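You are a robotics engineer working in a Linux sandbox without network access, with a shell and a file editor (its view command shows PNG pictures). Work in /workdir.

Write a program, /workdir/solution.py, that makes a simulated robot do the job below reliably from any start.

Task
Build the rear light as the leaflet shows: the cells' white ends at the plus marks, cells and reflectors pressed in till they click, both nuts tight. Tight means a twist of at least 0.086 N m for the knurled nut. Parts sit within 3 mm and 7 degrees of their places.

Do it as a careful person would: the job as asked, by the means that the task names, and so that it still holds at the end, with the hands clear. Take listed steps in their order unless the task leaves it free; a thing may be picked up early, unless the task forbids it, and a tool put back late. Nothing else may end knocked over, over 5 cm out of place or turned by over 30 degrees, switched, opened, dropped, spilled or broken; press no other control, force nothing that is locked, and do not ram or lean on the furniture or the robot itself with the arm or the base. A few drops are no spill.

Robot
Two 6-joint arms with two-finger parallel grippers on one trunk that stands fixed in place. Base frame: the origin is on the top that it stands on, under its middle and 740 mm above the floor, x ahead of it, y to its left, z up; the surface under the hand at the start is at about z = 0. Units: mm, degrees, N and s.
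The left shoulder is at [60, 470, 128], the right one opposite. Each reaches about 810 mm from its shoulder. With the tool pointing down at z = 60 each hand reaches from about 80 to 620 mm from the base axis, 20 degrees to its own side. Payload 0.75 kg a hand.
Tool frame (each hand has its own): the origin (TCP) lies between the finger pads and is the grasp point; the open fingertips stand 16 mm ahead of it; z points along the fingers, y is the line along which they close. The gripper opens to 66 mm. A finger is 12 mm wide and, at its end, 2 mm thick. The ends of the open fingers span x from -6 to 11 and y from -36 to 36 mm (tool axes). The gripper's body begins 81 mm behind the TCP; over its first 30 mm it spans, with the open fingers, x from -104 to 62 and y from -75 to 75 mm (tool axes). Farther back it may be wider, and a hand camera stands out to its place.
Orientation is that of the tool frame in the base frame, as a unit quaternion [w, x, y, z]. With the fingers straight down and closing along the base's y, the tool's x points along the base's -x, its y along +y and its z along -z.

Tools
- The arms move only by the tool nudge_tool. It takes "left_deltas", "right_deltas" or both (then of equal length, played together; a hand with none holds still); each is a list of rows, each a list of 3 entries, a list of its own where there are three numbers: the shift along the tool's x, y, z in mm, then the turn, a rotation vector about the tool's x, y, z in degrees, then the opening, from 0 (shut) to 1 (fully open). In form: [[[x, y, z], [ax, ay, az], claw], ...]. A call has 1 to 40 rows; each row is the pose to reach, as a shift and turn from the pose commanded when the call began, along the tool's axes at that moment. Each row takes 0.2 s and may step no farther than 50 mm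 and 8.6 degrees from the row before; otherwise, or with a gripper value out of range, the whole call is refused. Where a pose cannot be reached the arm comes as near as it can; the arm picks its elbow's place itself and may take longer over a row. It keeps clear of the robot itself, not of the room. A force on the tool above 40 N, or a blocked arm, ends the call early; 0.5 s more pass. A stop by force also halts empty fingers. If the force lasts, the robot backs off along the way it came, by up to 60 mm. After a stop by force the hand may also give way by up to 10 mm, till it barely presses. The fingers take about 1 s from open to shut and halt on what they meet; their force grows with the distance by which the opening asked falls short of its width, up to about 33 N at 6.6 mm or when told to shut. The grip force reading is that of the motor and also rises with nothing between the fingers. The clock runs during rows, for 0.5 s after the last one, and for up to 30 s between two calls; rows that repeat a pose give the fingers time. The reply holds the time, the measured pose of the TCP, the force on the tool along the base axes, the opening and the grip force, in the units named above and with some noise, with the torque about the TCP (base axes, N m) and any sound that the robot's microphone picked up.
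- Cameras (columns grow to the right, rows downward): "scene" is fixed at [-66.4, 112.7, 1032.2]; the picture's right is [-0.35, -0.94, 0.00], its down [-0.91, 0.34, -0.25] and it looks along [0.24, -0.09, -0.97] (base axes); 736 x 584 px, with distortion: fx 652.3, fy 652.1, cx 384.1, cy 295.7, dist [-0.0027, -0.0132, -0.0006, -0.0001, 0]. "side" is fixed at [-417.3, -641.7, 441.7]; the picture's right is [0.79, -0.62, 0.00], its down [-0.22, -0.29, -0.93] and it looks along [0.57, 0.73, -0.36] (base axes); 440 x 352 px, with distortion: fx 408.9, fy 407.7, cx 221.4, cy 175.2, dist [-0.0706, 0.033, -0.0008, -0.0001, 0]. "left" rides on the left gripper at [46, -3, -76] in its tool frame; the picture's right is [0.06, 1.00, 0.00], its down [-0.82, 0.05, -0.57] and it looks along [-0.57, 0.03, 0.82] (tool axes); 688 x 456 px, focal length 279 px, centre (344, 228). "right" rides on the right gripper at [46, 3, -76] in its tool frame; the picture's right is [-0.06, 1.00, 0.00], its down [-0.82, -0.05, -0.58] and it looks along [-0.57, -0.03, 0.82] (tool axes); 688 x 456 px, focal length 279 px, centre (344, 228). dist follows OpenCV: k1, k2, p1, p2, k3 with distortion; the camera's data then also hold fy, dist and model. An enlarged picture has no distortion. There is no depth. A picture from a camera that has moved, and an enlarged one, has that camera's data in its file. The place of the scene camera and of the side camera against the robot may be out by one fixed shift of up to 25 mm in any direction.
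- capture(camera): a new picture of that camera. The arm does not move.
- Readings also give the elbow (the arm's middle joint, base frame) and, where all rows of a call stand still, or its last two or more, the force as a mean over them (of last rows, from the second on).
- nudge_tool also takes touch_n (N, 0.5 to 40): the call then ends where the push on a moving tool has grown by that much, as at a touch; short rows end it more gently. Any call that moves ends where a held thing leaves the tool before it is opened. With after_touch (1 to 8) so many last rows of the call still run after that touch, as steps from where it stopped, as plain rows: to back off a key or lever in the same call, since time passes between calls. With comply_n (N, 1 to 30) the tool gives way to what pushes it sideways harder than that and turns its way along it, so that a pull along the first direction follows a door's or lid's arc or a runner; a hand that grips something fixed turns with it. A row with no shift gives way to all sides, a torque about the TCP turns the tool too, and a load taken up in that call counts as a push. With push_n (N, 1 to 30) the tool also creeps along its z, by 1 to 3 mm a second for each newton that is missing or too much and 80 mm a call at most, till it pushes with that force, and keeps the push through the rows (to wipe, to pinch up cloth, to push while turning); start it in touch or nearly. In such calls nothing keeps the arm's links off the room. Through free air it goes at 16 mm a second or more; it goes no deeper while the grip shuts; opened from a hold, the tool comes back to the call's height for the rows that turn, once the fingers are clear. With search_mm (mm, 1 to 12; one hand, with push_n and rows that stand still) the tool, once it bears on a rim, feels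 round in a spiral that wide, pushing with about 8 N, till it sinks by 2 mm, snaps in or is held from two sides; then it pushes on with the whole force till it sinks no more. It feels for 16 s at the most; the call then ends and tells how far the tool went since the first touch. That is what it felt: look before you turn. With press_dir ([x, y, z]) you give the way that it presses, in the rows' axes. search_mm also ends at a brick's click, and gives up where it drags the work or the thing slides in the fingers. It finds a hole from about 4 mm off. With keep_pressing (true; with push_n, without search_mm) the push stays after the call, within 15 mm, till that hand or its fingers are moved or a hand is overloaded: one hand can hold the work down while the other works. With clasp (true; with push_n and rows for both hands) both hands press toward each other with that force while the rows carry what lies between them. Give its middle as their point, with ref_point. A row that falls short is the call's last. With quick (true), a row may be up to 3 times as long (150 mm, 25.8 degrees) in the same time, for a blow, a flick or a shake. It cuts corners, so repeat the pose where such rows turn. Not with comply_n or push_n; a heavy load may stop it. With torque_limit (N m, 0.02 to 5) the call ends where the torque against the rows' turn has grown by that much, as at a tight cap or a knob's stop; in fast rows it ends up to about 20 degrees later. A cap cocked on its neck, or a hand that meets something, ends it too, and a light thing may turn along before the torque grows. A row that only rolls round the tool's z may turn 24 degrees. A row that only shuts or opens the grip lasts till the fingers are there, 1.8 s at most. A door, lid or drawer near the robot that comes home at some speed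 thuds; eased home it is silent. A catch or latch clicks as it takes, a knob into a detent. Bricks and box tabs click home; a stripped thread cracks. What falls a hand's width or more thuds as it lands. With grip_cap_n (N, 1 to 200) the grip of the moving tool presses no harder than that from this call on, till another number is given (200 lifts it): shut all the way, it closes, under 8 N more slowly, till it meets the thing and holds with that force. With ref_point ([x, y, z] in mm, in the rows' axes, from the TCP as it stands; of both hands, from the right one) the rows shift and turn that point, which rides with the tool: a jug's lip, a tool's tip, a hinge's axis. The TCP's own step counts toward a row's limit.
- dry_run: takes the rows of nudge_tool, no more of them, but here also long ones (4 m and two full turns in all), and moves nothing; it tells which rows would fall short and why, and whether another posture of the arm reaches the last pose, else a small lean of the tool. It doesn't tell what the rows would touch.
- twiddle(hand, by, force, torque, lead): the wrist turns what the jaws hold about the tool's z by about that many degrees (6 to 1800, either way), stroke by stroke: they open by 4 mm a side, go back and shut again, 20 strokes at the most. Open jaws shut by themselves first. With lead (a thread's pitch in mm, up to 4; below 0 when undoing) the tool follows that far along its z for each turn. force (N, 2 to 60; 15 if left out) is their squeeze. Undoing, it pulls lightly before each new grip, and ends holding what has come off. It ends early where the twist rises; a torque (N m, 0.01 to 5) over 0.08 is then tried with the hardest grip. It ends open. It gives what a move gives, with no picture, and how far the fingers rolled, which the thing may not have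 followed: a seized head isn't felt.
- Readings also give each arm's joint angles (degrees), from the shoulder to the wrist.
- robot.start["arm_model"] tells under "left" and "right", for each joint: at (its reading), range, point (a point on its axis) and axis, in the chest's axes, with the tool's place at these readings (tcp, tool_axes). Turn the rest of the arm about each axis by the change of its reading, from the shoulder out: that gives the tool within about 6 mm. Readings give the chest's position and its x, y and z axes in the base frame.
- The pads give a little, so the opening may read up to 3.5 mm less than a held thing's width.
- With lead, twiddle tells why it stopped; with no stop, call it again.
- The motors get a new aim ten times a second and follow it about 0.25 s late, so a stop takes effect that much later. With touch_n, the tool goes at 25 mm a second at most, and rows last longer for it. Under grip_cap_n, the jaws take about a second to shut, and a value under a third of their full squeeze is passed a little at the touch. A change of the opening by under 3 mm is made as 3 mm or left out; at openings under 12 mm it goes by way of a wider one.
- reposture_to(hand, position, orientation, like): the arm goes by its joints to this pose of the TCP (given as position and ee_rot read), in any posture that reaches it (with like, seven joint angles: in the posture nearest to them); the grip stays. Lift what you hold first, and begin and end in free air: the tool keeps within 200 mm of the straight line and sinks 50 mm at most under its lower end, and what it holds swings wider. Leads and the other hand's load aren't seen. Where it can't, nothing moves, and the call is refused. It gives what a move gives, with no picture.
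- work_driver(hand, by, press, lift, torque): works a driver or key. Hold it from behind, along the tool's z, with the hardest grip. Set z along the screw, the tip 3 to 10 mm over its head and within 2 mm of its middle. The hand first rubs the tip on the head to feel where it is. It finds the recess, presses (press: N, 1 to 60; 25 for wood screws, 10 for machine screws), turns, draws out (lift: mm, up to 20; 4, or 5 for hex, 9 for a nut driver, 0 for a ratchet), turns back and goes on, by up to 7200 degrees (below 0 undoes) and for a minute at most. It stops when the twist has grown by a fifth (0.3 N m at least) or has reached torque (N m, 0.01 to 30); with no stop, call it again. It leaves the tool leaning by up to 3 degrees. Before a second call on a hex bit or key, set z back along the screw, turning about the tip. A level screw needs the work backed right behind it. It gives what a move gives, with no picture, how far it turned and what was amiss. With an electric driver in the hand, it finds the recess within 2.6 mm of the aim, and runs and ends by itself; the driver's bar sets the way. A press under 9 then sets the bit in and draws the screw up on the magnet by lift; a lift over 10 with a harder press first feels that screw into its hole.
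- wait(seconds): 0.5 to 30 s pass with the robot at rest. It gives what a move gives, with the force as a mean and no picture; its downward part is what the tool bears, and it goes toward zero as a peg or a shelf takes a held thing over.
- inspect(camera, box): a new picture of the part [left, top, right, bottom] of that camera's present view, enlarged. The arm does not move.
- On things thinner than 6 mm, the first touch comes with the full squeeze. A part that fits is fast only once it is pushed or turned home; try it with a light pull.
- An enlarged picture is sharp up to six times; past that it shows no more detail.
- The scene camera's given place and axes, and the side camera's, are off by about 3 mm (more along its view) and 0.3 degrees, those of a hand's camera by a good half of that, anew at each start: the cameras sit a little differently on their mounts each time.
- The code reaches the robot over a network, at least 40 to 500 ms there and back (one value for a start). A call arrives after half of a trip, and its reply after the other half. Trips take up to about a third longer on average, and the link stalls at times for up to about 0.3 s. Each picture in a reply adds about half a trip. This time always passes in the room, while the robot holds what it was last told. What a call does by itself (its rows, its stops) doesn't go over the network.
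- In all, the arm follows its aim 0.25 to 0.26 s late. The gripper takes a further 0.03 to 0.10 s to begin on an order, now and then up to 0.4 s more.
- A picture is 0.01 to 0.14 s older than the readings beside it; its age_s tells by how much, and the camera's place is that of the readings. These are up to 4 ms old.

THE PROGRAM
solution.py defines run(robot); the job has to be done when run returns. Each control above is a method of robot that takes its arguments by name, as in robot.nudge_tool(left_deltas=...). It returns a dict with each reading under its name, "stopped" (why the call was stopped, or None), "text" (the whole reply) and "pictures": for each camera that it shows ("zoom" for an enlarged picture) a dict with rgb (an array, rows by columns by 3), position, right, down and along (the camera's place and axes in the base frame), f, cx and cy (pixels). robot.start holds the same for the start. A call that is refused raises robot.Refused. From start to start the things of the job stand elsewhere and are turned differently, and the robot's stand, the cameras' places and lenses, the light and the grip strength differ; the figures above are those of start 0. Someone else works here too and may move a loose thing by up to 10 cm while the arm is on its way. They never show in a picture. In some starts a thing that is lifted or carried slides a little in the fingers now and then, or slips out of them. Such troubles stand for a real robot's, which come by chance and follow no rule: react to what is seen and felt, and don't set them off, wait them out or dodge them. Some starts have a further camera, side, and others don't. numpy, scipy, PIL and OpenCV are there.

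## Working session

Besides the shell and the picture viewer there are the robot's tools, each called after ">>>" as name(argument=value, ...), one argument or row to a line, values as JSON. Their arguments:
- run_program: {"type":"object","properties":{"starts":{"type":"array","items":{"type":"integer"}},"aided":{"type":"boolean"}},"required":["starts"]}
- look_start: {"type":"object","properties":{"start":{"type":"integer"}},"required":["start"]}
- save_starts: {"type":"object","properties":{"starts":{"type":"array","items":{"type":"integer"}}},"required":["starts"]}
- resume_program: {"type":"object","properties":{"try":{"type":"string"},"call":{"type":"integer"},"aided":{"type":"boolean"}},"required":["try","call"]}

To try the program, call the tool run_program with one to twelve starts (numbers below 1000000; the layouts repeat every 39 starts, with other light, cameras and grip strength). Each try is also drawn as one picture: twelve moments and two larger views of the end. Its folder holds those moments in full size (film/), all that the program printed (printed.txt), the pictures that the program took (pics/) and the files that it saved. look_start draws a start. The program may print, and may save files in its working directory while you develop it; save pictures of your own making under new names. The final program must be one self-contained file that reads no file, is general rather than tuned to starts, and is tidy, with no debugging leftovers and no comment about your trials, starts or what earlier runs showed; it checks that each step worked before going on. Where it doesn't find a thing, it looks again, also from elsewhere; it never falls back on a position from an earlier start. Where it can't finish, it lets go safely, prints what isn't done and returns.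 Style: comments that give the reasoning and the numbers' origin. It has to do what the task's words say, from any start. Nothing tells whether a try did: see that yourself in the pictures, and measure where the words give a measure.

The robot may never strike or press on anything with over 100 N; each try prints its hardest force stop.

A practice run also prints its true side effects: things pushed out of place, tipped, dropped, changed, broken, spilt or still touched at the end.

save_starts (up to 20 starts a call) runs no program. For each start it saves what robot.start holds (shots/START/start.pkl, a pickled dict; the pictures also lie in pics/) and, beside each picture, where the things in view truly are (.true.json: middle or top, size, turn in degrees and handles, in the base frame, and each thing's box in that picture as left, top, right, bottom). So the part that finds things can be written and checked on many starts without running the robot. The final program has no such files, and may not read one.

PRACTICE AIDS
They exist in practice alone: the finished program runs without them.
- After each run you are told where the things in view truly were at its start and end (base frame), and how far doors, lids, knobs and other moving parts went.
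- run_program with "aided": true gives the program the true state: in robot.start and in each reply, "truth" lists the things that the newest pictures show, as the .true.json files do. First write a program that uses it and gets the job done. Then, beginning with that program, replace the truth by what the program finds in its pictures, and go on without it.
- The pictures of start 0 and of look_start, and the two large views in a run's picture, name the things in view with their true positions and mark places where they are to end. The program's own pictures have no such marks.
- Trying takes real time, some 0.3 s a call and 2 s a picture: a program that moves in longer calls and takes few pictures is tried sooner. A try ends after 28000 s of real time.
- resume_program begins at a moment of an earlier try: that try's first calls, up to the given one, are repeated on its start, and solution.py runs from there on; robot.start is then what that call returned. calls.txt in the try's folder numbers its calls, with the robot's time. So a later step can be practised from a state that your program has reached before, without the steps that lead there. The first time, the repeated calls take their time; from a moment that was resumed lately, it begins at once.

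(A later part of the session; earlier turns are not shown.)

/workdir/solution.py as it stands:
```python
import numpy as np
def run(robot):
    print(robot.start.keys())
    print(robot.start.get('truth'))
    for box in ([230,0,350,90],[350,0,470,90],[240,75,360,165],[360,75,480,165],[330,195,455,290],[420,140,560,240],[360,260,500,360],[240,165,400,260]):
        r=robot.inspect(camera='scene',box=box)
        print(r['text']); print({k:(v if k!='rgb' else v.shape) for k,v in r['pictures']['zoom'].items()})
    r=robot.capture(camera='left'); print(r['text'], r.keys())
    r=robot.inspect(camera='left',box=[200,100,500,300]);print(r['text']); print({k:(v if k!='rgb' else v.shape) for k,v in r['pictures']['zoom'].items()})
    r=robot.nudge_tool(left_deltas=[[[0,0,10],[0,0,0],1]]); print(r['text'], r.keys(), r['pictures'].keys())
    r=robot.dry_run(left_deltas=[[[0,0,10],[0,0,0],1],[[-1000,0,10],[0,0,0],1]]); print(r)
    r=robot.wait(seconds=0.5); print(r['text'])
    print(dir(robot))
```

View /workdir/dev/top0.png

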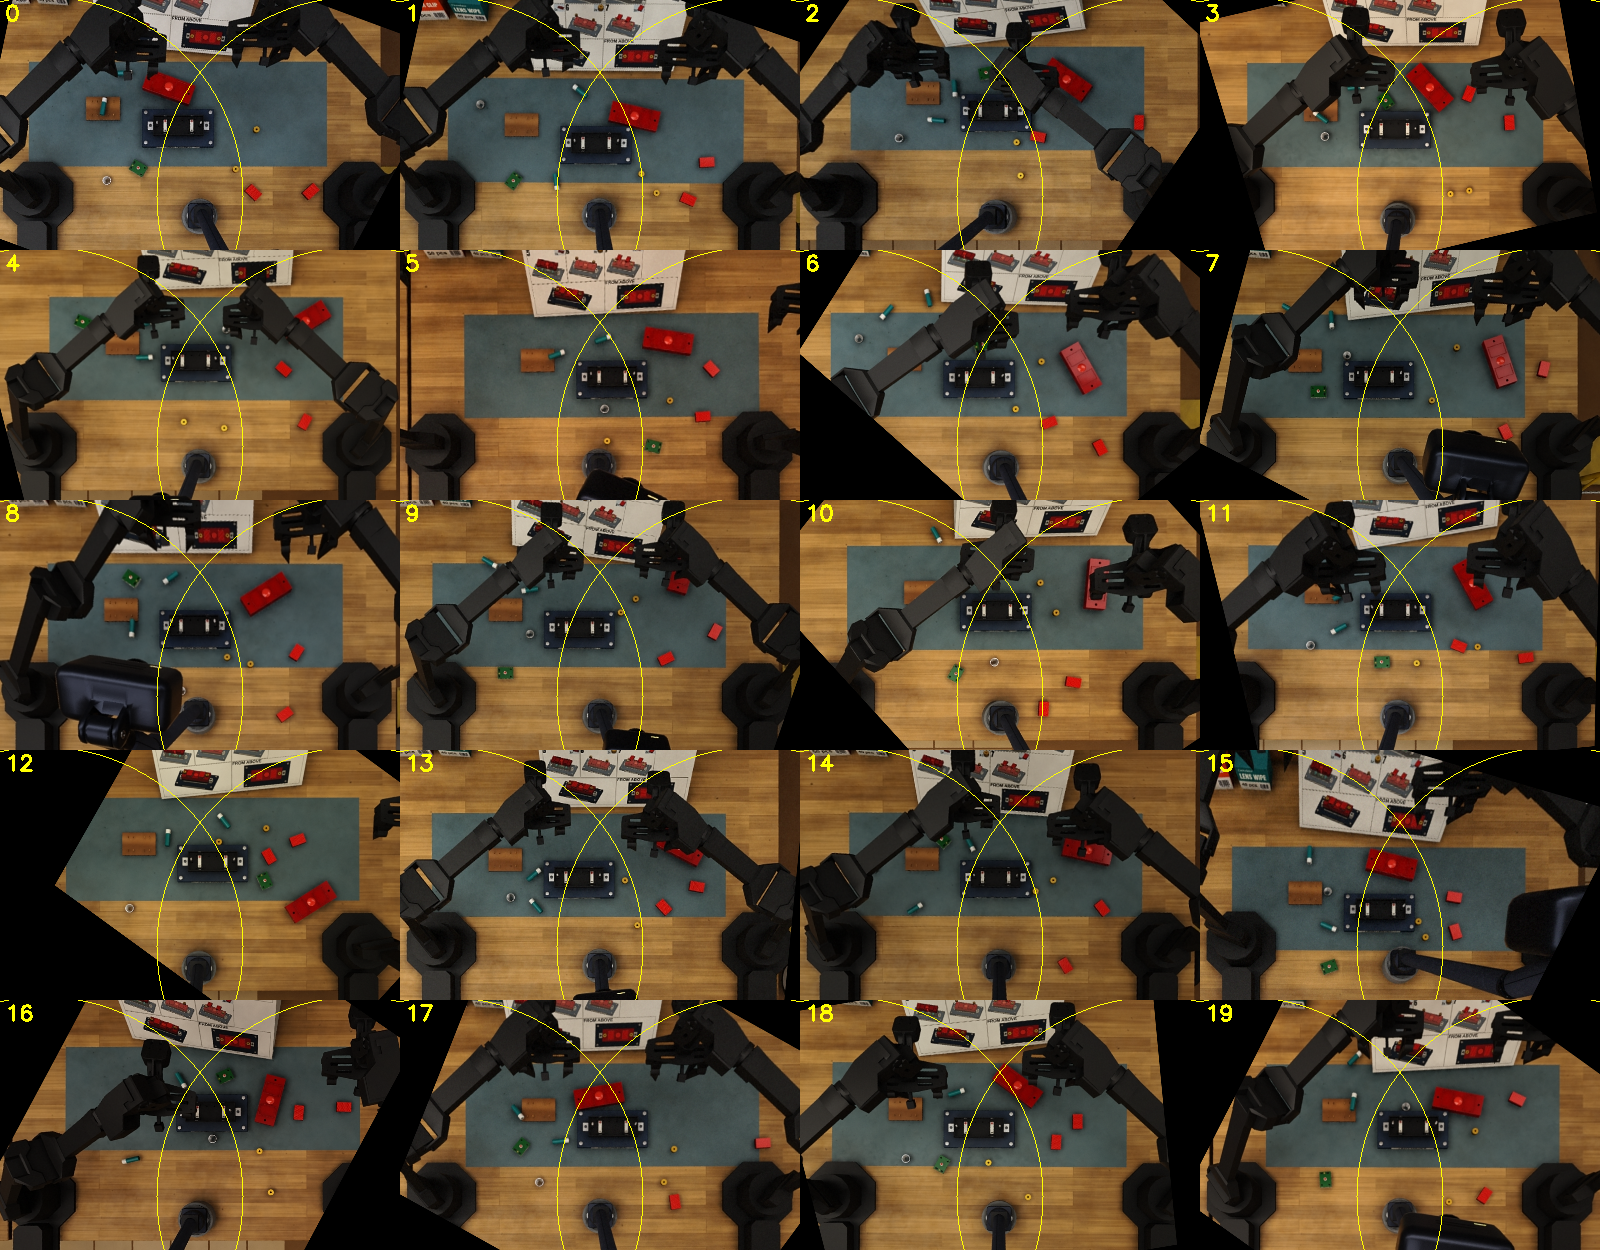

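View /workdir/dev/top1.png

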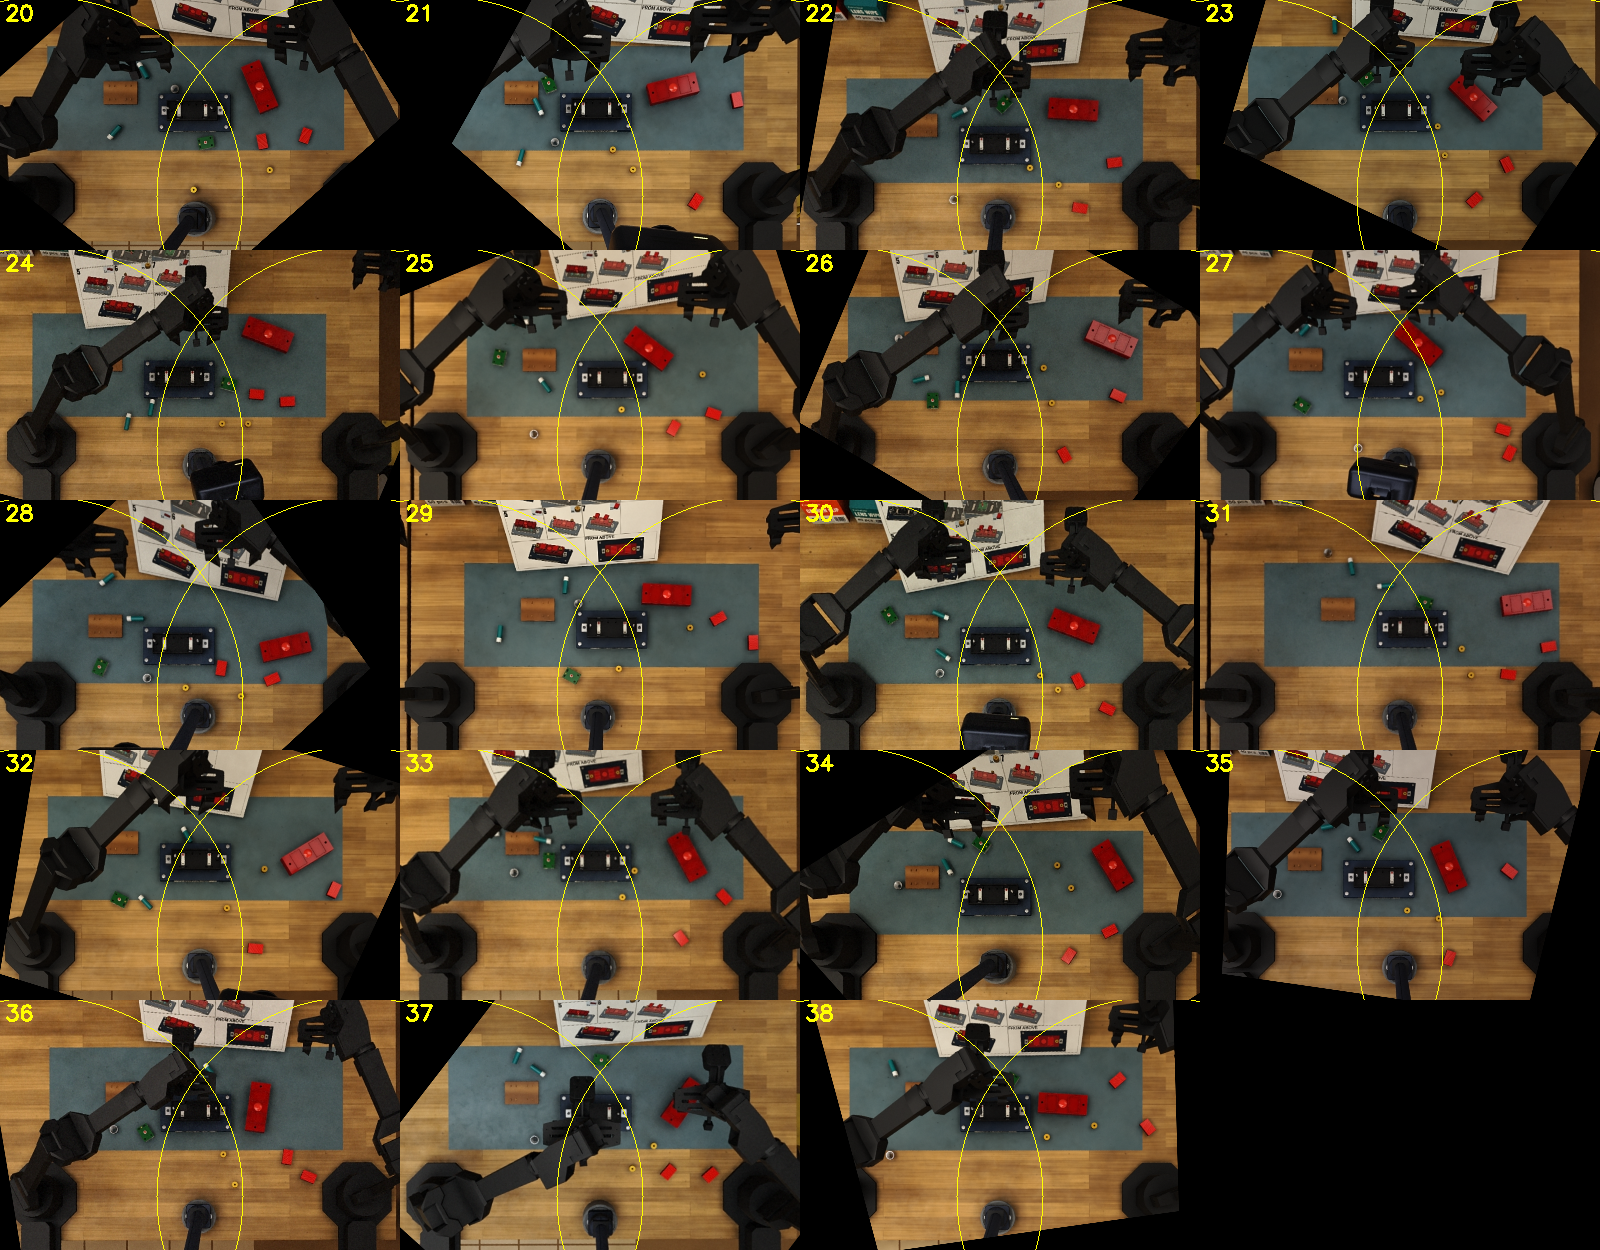

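```bash
cd /workdir; cat > dev/lib0.py <<'E'
import numpy as np, pickle, math
from scipy.spatial.transform import Rotation as Rot
DOWN=np.diag([-1.,1,-1])
def Rz(d): return Rot.from_euler('z',d,degrees=True).as_matrix()
def rv(v): return Rot.from_rotvec(np.array(v,float),degrees=True).as_matrix()
def vec(R): return Rot.from_matrix(R).as_rotvec(degrees=True)
LOG=[]
def strip(r): return {k:v for k,v in r.items() if k!='pictures'}
class Arm:
    def __init__(s,robot,name):
        s.robot=robot; s.name=name; s.read(robot.start); s.cp=s.p.copy(); s.cR=s.R.copy(); s.claw=1
    def read(s,r):
        s.r=r; s.p=np.array(r[s.name+'_position'],float); q=r[s.name+'_ee_rot']; s.R=Rot.from_quat([q[1],q[2],q[3],q[0]]).as_matrix()
        s.q=np.array(r[s.name+'_joint angles']); s.F=np.array(r[s.name+'_ft_force'])
    def rows(s,poses,**kw):
        rows=[[[float(x) for x in s.cR.T@(p-s.cp)],[float(x) for x in vec(s.cR.T@R)],float(c)] for p,R,c in poses]
        r=s.robot.nudge_tool(**{s.name+'_deltas':rows},**kw)
        s.cp,s.cR,s.claw=poses[-1]; s.read(r); LOG.append(('move',s.name,s.cp.copy(),s.cR.copy(),strip(r))); return r
    def go(s,p,R=None,claw=None,step=30,hold=0,**kw):
        p=np.array(p,float); R=s.cR if R is None else R; claw=s.claw if claw is None else claw
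        w=vec(s.cR.T@R); n=max(1,math.ceil(np.linalg.norm(p-s.cp)/step),math.ceil(np.linalg.norm(w)/8))
        return s.rows([(s.cp+(p-s.cp)*i/n,s.cR@rv(w*i/n),claw) for i in range(1,n+1)]+[(p,R,claw)]*hold,**kw)
    def show(s,tag=''):
        print(tag,'t',s.r['time'],'cmd',s.cp.round(1),'err',(s.p-s.cp).round(1),'rot',vec(s.R@s.cR.T).round(1),'q',s.q,'F',s.F,s.r['stopped'])
    def pic(s,box=None):
        r=s.robot.capture(camera=s.name) if box is None else s.robot.inspect(camera=s.name,box=box)
        p=list(r['pictures'].values())[0]; LOG.append(('pic',s.name,box,{k:v for k,v in p.items() if k!='rgb'},strip(s.r))); return p
def save(): pickle.dump(LOG,open('log.pkl','wb'))
E
cat dev/lib0.py > solution.py; cat >> solution.py <<'E'
def run(robot):
    L=Arm(robot,'left')
    L.go([265,-20,200],DOWN); L.show(); print(L.r['text']); L.pic()
    L.go([265,-20,130]); L.show(); L.pic()
    L.go([265,-20,95]); L.show(); L.pic(); L.pic([172,100,516,328])
    for k in range(3):
        robot.wait(seconds=1); L.go(L.cp); L.show('still')
    for ax in range(3):
        for sg in (1,-1,-1,1):
            for i in range(5):
                d=np.zeros(3); d[ax]=2*sg
                L.go(L.cp+d); L.show()
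    for yaw in (45,90,135,180,90,0,-45,-90):
        L.go([265,-20,110],Rz(yaw)@DOWN); L.show(); L.pic()
    save()
E
```

```text
(no output)
```

>>> run_program(
  starts=[5],
)

```text
start 5: the program ran to its end; ended at 77 s after 89 calls; force stops 0; side effects: none; picture: runs/005_start5/film.png
truly, at the start (base frame, mm): diode board middle [61.0, -161.0, 7.0], turned -14.0 degrees; mirror cup middle [172.0, -18.0, 5.0], turned 110.0 degrees; light cover middle [371.0, -207.0, 11.0], turned -99.0 degrees; battery cell middle [334.0, 123.0, 12.0], turned -155.0 degrees; prism reflector middle [149.0, -309.0, 5.0], turned -176.0 degrees; knurled nut middle [77.0, -25.0, 6.0], turned 160.0 degrees; battery cell middle [381.0, -15.0, 7.0], turned -160.0 degrees; prism reflector middle [290.0, -336.0, 5.0], turned 132.0 degrees; knurled nut middle [196.0, -211.0, 6.0], turned -30.0 degrees; carrier clip box middle [660.0, 450.0, 55.0], turned -88.0 degrees; lens wipe box middle [660.0, 325.0, 38.0], turned -94.0 degrees
truly, at the end (base frame, mm): diode board middle [61.0, -161.0, 7.0], turned -14.0 degrees; mirror cup middle [172.0, -18.0, 5.0], turned 110.0 degrees; light cover middle [371.0, -207.0, 11.0], turned -99.0 degrees; battery cell middle [334.0, 123.0, 12.0], turned -155.0 degrees; prism reflector middle [149.0, -309.0, 5.0], turned -176.0 degrees; knurled nut middle [77.0, -25.0, 6.0], turned 160.0 degrees; battery cell middle [381.0, -15.0, 7.0], turned -160.0 degrees; prism reflector middle [290.0, -336.0, 5.0], turned 132.0 degrees; knurled nut middle [196.0, -211.0, 6.0], turned -30.0 degrees; rear light leaflet middle [555.0, -16.0, 133.0], turned -87.0 degrees
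 93.] err [  0.4   1.6 -11.5] rot [ 1.9 -0.2 -0.2] q [67.5 39.9  0.  57.5 -0.8 84.3 67.3] F [  6.5 -15.8   4.9] None
 t 54.2 cmd [265. -20.  91.] err [ 0.4  1.7 -9.3] rot [ 1.6 -0.3 -0.2] q [67.5 39.7  0.  58.  -0.8 83.8 67.3] F [  6.  -17.3   5.2] None
 t 55.0 cmd [265. -20.  89.] err [ 0.4  1.7 -7.2] rot [ 1.5 -0.3 -0.2] q [67.5 39.5  0.  58.2 -0.8 83.5 67.3] F [  6.5 -16.2   6.7] None
 t 55.8 cmd [265. -20.  87.] err [ 0.4  1.7 -5.2] rot [ 1.4 -0.2 -0.2] q [67.5 39.5  0.  58.3 -0.8 83.5 67.4] F [ 2.9 -7.5  6.7] None
 t 56.5 cmd [265. -20.  85.] err [ 0.4  1.7 -3.2] rot [ 1.4 -0.3 -0.2] q [67.5 39.4  0.  58.3 -0.8 83.4 67.4] F [  5.1 -10.8  11. ] None
 t 57.3 cmd [265. -20.  87.] err [ 0.4  1.8 -5.2] rot [ 1.4 -0.3 -0.2] q [67.5 39.4  0.  58.4 -0.8 83.4 67.4] F [ 1.7 -8.5  6.7] None
 t 58.1 cmd [265. -20.  89.] err [ 0.4  1.8 -7.1] rot [ 1.4 -0.3 -0.2] q [67.5 39.4  0.  58.4 -0.8 83.4 67.4] F [ 0.3 -2.2  1.7] None
 t 58.9 cmd [265. -20.  91.] err [ 0.4  1.8 -9.1] rot [ 1.4 -0.3 -0.2] q [67.5 39.4  0.  58.4 -0.8 83.4 67.4] F [ 0.6 -1.3 -0.1] None
 t 59.7 cmd [265. -20.  93.] err [  0.4   2.1 -11.2] rot [ 1.5 -0.3 -0.2] q [67.5 39.4  0.  58.4 -0.8 83.6 67.4] F [-1.3  4.8 -3.5] None
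 t 60.5 cmd [265. -20.  95.] err [ -0.2   2.7 -13.1] rot [ 1.7 -0.2 -0.2] q [67.5 39.4  0.  58.3 -0.8 83.8 67.4] F [-1.1  1.6 -2.7] None
 t 62.2 cmd [265. -20. 110.] err [  0.4   3.  -16.3] rot [ 2.  -0.1 -0.3] q [ 67.4  39.4   0.   56.2  -0.8  86.2 112.1] F [-1.1  3.4 -4.8] None
 t 64.1 cmd [265. -20. 110.] err [  0.4   2.8 -14.5] rot [ 1.9 -0.  -0.6] q [ 67.4  39.3   0.   55.9  -0.8  86.6 156.9] F [-0.1 -0.6 -2.4] None
 t 65.4 cmd [265. -20. 110.] err [  1.6   2.8 -14.1] rot [  1.8   0.4 -27.2] q [ 67.3  39.3   0.   55.8  -0.8  86.5 175.1] F [ 2.2 -5.  -1.9] None
 t 66.3 cmd [265. -20. 110.] err [  2.8   3.3 -13.6] rot [  1.6   1.1 -72.1] q [ 67.2  39.3   0.   55.8  -0.8  86.5 175.1] F [ 1.9 -4.3 -2.2] None
 t 69.6 cmd [265. -20. 110.] err [  4.    2.5 -12.6] rot [  1.2   0.9 -71.4] q [67.  39.2  0.  55.7 -0.5 86.4 85.7] F [  4.2 -10.1   1. ] None
 t 72.7 cmd [265. -20. 110.] err [  4.1   3.2 -11.6] rot [  1.3   1.  -71.4] q [67.  39.2  0.  55.5 -0.6 86.7 -4.4] F [-0.1  0.1 -2.3] None
 t 74.6 cmd [265. -20. 110.] err [  4.4   3.3 -11.7] rot [  1.4   0.9 -71.1] q [ 67.   39.2   0.   55.6  -0.7  86.7 -49.2] F [  5.7 -12.4   2.3] None
 t 76.5 cmd [265. -20. 110.] err [  4.2   3.3 -11.6] rot [  1.4   1.  -71.6] q [ 67.   39.2   0.   55.6  -0.6  86.7 -94.7] F [ 0.5 -4.2  0.5] None
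```

```bash
cd /workdir; grep -E "cmd" runs/005_start5/printed.txt | head -58; cat > dev/mo.py <<'E'
import cv2,sys,numpy as np,glob
# usage: mo.py out ncols scale files...
out,nc,sc=sys.argv[1],int(sys.argv[2]),float(sys.argv[3])
ims=[]
for f in sys.argv[4:]:
    i=cv2.imread(f); 
    i=(255*(i/255.)**0.7).astype(np.uint8)
    i=cv2.resize(i,(int(688*sc),int(688*sc*i.shape[0]/i.shape[1])),interpolation=cv2.INTER_AREA); cv2.putText(i,f.split('/')[-1][:-4],(4,14),0,.45,(0,255,255),1); ims.append(i)
H=max(i.shape[0] for i in ims); ims=[np.pad(i,((0,H-i.shape[0]),(0,0),(0,0))) for i in ims]
while len(ims)%nc: ims.append(ims[0]*0)
cv2.imwrite(out,np.vstack([np.hstack(ims[k:k+nc]) for k in range(0,len(ims),nc)]))
E
ls runs/005_start5/pics/*.png | tr '\n' ' '; python3 dev/mo.py dev/a.png 2 1 $(ls runs/005_start5/pics/*.png | sed -n '6,9p;12,13p')
```

```text
 t 4.2 cmd [265. -20. 200.] err [ 0.6 -0.5 -4.1] rot [ 1.1 -0.3 -0.3] q [ 67.5  43.3   0.   29.3  -0.7 108.4  67. ] F [-7.  17.3 -6.3] None
 t 5.5 cmd [265. -20. 130.] err [  2.1  -0.5 -16.9] rot [ 2.5  0.2 -0.3] q [67.4 40.6  0.  50.2 -0.7 91.6 67. ] F [  8.6 -22.3   2.4] None
 t 6.6 cmd [265. -20.  95.] err [  2.1   1.8 -13.6] rot [ 2.1  0.1 -0.3] q [67.3 40.3  0.  56.8 -0.7 84.9 67. ] F [  6.3 -15.8  -0.4] None
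still t 9.1 cmd [265. -20.  95.] err [  2.2   1.9 -13.5] rot [ 2.1  0.  -0.3] q [67.3 40.3  0.  56.9 -0.7 84.8 67.1] F [  6.5 -15.1   0.8] None
still t 11.5 cmd [265. -20.  95.] err [  2.2   2.  -13.3] rot [ 1.9  0.  -0.3] q [67.3 40.2  0.  56.9 -0.7 84.7 67.1] F [  6.3 -13.3   0.7] None
still t 13.9 cmd [265. -20.  95.] err [  2.    2.  -13.2] rot [ 1.9  0.  -0.2] q [67.3 40.2  0.  57.  -0.7 84.7 67.1] F [  4.1 -12.2   0.1] None
 t 14.6 cmd [267. -20.  95.] err [  1.3   2.3 -12.7] rot [ 1.9  0.  -0.1] q [67.2 40.1  0.  57.  -0.7 84.7 67.1] F [ 1.3 -3.5 -1.3] None
 t 15.4 cmd [269. -20.  95.] err [  0.1   2.3 -12.4] rot [ 1.9  0.  -0. ] q [67.1 40.1  0.  56.9 -0.7 84.7 67.1] F [-3.5  6.4 -4.4] None
 t 16.2 cmd [271. -20.  95.] err [ 1.4  2.  -9.6] rot [ 1.5 -0.2  0.1] q [66.8 40.1  0.  56.4 -0.8 84.9 66.9] F [-1.7  3.6 -2.6] None
 t 17.0 cmd [273. -20.  95.] err [ 0.5  2.4 -9.5] rot [ 1.5 -0.3  0.1] q [66.7 40.1  0.  56.4 -0.8 84.9 66.8] F [-1.   1.   0.4] None
 t 17.7 cmd [275. -20.  95.] err [ 0.4  3.2 -9.4] rot [ 1.5 -0.3  0.1] q [66.5 40.1  0.  56.3 -0.8 84.8 66.5] F [-3.4  7.8 -1.2] None
 t 18.5 cmd [273. -20.  95.] err [ 2.7  2.5 -8.7] rot [ 1.4 -0.3 -0. ] q [66.5 40.1  0.  56.2 -0.8 84.9 66.5] F [ 0.2 -0.9  0.9] None
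 t 19.3 cmd [271. -20.  95.] err [ 3.5  2.  -8.7] rot [ 1.4 -0.3 -0.1] q [66.6 40.1  0.  56.2 -0.8 84.8 66.6] F [  5.4 -10.3   1.4] None
 t 20.1 cmd [269. -20.  95.] err [  3.2   2.7 -11.9] rot [ 1.7 -0.2 -0. ] q [66.8 40.1  0.  56.9 -0.8 84.5 66.8] F [  6.4 -13.8   0.6] None
 t 20.8 cmd [267. -20.  95.] err [  3.9   2.3 -12.3] rot [ 1.7 -0.2 -0. ] q [66.9 40.1  0.  56.9 -0.8 84.4 66.9] F [  6.3 -14.8   0.8] None
 t 21.6 cmd [265. -20.  95.] err [  5.1   4.  -15.6] rot [ 2.1 -0.1  0.1] q [67.  40.1  0.  57.6 -0.9 84.1 67.1] F [  8.9 -18.    0.5] None
 t 22.4 cmd [263. -20.  95.] err [  7.    4.4 -15.9] rot [ 2.1 -0.2  0.1] q [67.  40.1  0.  57.7 -1.  84.1 67.2] F [  9.2 -16.7  -0.7] None
 t 23.1 cmd [261. -20.  95.] err [  8.3   4.6 -16.7] rot [ 2.2 -0.3  0.2] q [67.1 40.   0.  58.  -1.1 84.  67.3] F [ 10.8 -19.8   0.3] None
 t 23.9 cmd [259. -20.  95.] err [  9.3   5.4 -17. ] rot [ 2.4 -0.3  0.3] q [67.2 39.8  0.  58.3 -1.1 83.9 67.6] F [ 11.4 -18.9   0. ] None
 t 24.8 cmd [257. -20.  95.] err [  8.1   5.3 -17.5] rot [ 2.5 -0.3  0.3] q [67.5 39.6  0.  58.8 -1.1 83.7 67.9] F [  9.8 -20.2  -0.2] None
 t 25.6 cmd [255. -20.  95.] err [  8.2   5.4 -17.9] rot [ 2.4 -0.2  0.3] q [67.7 39.4  0.  59.2 -1.1 83.5 68. ] F [  8.6 -16.5  -0.4] None
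 t 26.4 cmd [257. -20.  95.] err [  5.8   5.4 -17.9] rot [ 2.4 -0.2  0.3] q [67.7 39.4  0.  59.3 -1.1 83.5 68.1] F [  9.  -16.6  -0.7] None
 t 27.1 cmd [259. -20.  95.] err [  3.7   5.2 -16.5] rot [ 2.5 -0.2  0.3] q [67.7 39.4  0.  59.1 -1.1 83.8 68.1] F [-2.2  7.1 -6.3] None
 t 27.9 cmd [261. -20.  95.] err [  1.7   5.2 -16.3] rot [ 2.5 -0.2  0.3] q [67.7 39.4  0.  59.1 -1.1 83.8 68.1] F [-2.4  5.9 -5.7] None
 t 28.7 cmd [263. -20.  95.] err [ -0.3   4.9 -15.1] rot [ 2.4 -0.2  0.2] q [67.7 39.4  0.  58.9 -1.  84.  68. ] F [-5.2 13.4 -5.7] None
 t 29.4 cmd [265. -20.  95.] err [ -0.5   2.6 -10.9] rot [ 1.7 -0.3 -0.1] q [67.6 39.3  0.  58.  -1.  84.1 67.7] F [-3.5  8.  -2.9] None
 t 30.2 cmd [265. -18.  95.] err [  0.4   0.9 -11.3] rot [ 1.8 -0.3 -0. ] q [67.5 39.3  0.  58.1 -1.  84.  67.6] F [  5.3 -12.9   1.3] None
 t 31.0 cmd [265. -16.  95.] err [  0.1  -0.2 -13.4] rot [ 1.9 -0.3 -0.1] q [67.5 39.3  0.  58.6 -1.  83.7 67.5] F [  6.8 -17.4   1.5] None
 t 31.8 cmd [265. -14.  95.] err [  0.8   0.9 -15.7] rot [ 2.2 -0.2 -0. ] q [67.3 39.   0.  59.5 -1.  83.4 67.4] F [  7.8 -18.3   0.2] None
 t 32.5 cmd [265. -12.  95.] err [  0.4   1.7 -17.5] rot [ 2.3 -0.1 -0. ] q [67.2 38.6  0.  60.7 -1.  82.8 67.3] F [  8.3 -20.1  -1. ] None
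 t 33.3 cmd [265. -10.  95.] err [  1.7   1.9 -17.5] rot [ 2.3 -0.1 -0. ] q [67.  38.2  0.  61.4 -1.  82.5 67.2] F [  8.4 -20.2  -0.8] None
 t 34.1 cmd [265. -12.  95.] err [  1.8   3.1 -15.7] rot [ 2.2 -0.2  0.1] q [67.  38.2  0.  61.1 -1.  82.7 67.2] F [-1.2  1.7 -6.4] None
 t 34.9 cmd [265. -14.  95.] err [  2.6   3.8 -13.4] rot [ 1.9 -0.3  0.1] q [67.  38.2  0.  60.6 -1.  82.9 67.2] F [-1.9  4.4 -4.8] None
 t 35.6 cmd [265. -16.  95.] err [ 2.1  3.9 -9.5] rot [ 1.5 -0.3 -0. ] q [67.1 38.1  0.  59.9 -1.  83.2 67.2] F [-3.3  9.  -3.6] None
 t 36.4 cmd [265. -18.  95.] err [ 2.6  4.3 -6.7] rot [ 1.1 -0.6 -0. ] q [67.1 38.2  0.  59.4 -1.  83.4 67.2] F [-5.  13.  -2.3] None
 t 37.2 cmd [265. -20.  95.] err [ 2.1  3.8 -4.7] rot [ 1.  -0.7 -0.1] q [67.3 38.4  0.  58.5 -1.  83.8 67.3] F [-6.8 15.7 -3.2] None
 t 38.0 cmd [265. -22.  95.] err [ 2.7  2.9 -5.6] rot [ 1.  -0.7 -0.1] q [67.3 39.1  0.  57.4 -1.  84.2 67.4] F [-6.5 15.8 -2.5] None
 t 38.7 cmd [265. -24.  95.] err [ 2.7  3.4 -4.9] rot [ 1.  -0.7 -0.1] q [67.5 39.5  0.  56.6 -1.  84.6 67.4] F [-6.8 16.2 -2.3] None
 t 39.5 cmd [265. -26.  95.] err [ 1.9  3.4 -5.1] rot [ 1.  -0.7 -0.1] q [67.6 39.8  0.  56.  -1.  84.8 67.5] F [-7.1 17.  -2.9] None
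 t 40.3 cmd [265. -28.  95.] err [ 2.6  3.1 -5.1] rot [ 1.  -0.6 -0.1] q [67.6 40.6  0.  54.6 -1.  85.5 67.6] F [-6.9 17.5 -2.1] None
 t 41.1 cmd [265. -30.  95.] err [ 2.1  3.2 -4.8] rot [ 1.  -0.7 -0.1] q [67.7 41.   0.  53.9 -1.  85.8 67.7] F [-6.7 17.2 -2.9] None
 t 41.8 cmd [265. -28.  95.] err [ 2.1  1.2 -4.9] rot [ 1.  -0.6 -0.1] q [67.7 41.   0.  53.8 -1.  85.9 67.7] F [ 2.  -4.6  2.5] None
 t 42.6 cmd [265. -26.  95.] err [  1.3   1.3 -10. ] rot [ 1.6 -0.5 -0.1] q [67.7 41.   0.  54.8 -0.9 85.5 67.7] F [  4.9 -11.7   1.9] None
 t 43.4 cmd [265. -24.  95.] err [  0.4   1.2 -13.6] rot [ 1.9 -0.3 -0.1] q [67.7 41.   0.  55.5 -0.9 85.1 67.7] F [  6.3 -16.1   1.3] None
 t 44.2 cmd [265. -22.  95.] err [  0.    0.4 -15.7] rot [ 1.9 -0.2 -0.1] q [67.7 40.8  0.  56.3 -0.9 84.6 67.7] F [  8.4 -21.5   0.5] None
 t 44.9 cmd [265. -20.  95.] err [ -0.1  -1.4 -15.5] rot [ 1.7 -0.3 -0.2] q [67.7 40.5  0.  56.9 -0.9 84.1 67.5] F [  9.3 -24.3   1.2] None
 t 45.7 cmd [265. -20.  97.] err [ -0.1  -1.3 -17.5] rot [ 1.7 -0.3 -0.2] q [67.7 40.4  0.  57.  -0.9 84.  67.4] F [  8.6 -20.6  -3.2] None
 t 46.5 cmd [265. -20.  99.] err [ -0.2  -1.2 -19.4] rot [ 1.7 -0.3 -0.3] q [67.7 40.4  0.  57.  -0.9 84.  67.4] F [  6.  -14.4  -7.3] None
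 t 47.2 cmd [265. -20. 101.] err [ -0.3  -1.1 -21.2] rot [ 1.7 -0.3 -0.3] q [67.7 40.4  0.  57.  -0.9 84.1 67.3] F [  2.5  -8.  -10.3] None
 t 48.0 cmd [265. -20. 103.] err [ -0.3  -1.  -22.7] rot [ 1.7 -0.2 -0.5] q [67.7 40.4  0.  56.9 -0.8 84.2 67.3] F [  2.1  -5.  -13.6] None
 t 48.8 cmd [265. -20. 105.] err [ -0.8   3.  -22.1] rot [ 2.6  0.2 -0.3] q [67.6 40.2  0.  56.8 -0.8 85.5 67.3] F [ 1.7 -5.6 -5.8] None
 t 49.6 cmd [265. -20. 103.] err [ -0.5   3.1 -19.7] rot [ 2.6  0.1 -0.3] q [67.5 40.1  0.  56.8 -0.8 85.5 67.3] F [ 3.3 -8.1 -2.8] None
 t 50.4 cmd [265. -20. 101.] err [  0.3   1.9 -17.5] rot [ 2.3  0.  -0.3] q [67.5 40.1  0.  56.8 -0.8 85.2 67.3] F [  8.4 -19.9   0.2] None
 t 51.1 cmd [265. -20.  99.] err [  0.1   1.7 -16.3] rot [ 2.1  0.  -0.2] q [67.5 40.1  0.  57.  -0.8 84.9 67.3] F [  7.2 -19.7   0.4] None
 t 51.9 cmd [265. -20.  97.] err [  0.4   1.2 -14.7] rot [ 1.9 -0.1 -0.3] q [67.5 40.1  0.  57.1 -0.8 84.6 67.3] F [  7.4 -17.4   1.2] None
 t 52.7 cmd [265. -20.  95.] err [  0.4   1.6 -13.5] rot [ 1.9 -0.1 -0.3] q [67.5 40.   0.  57.4 -0.8 84.4 67.3] F [  7.3 -18.6   2.3] None
 t 53.4 cmd [265. -20.  93.] err [  0.4   1.6 -11.5] rot [ 1.9 -0.2 -0.2] q [67.5 39.9  0.  57.5 -0.8 84.3 67.3] F [  6.5 -15.8   4.9] None
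 t 54.2 cmd [265. -20.  91.] err [ 0.4  1.7 -9.3] rot [ 1.6 -0.3 -0.2] q [67.5 39.7  0.  58.  -0.8 83.8 67.3] F [  6.  -17.3   5.2] None
runs/005_start5/pics/000_left.png runs/005_start5/pics/000_right.png runs/005_start5/pics/000_scene.png runs/005_start5/pics/000_side.png runs/005_start5/pics/002_left.png runs/005_start5/pics/005_left.png runs/005_start5/pics/007_left.png runs/005_start5/pics/008_zoom.png runs/005_start5/pics/086_left.png runs/005_start5/pics/088_left.png runs/005_start5/pics/091_left.png runs/005_start5/pics/093_left.png runs/005_start5/pics/095_left.png runs/005_start5/pics/098_left.png runs/005_start5/pics/100_left.png runs/005_start5/pics/102_left.png 
```

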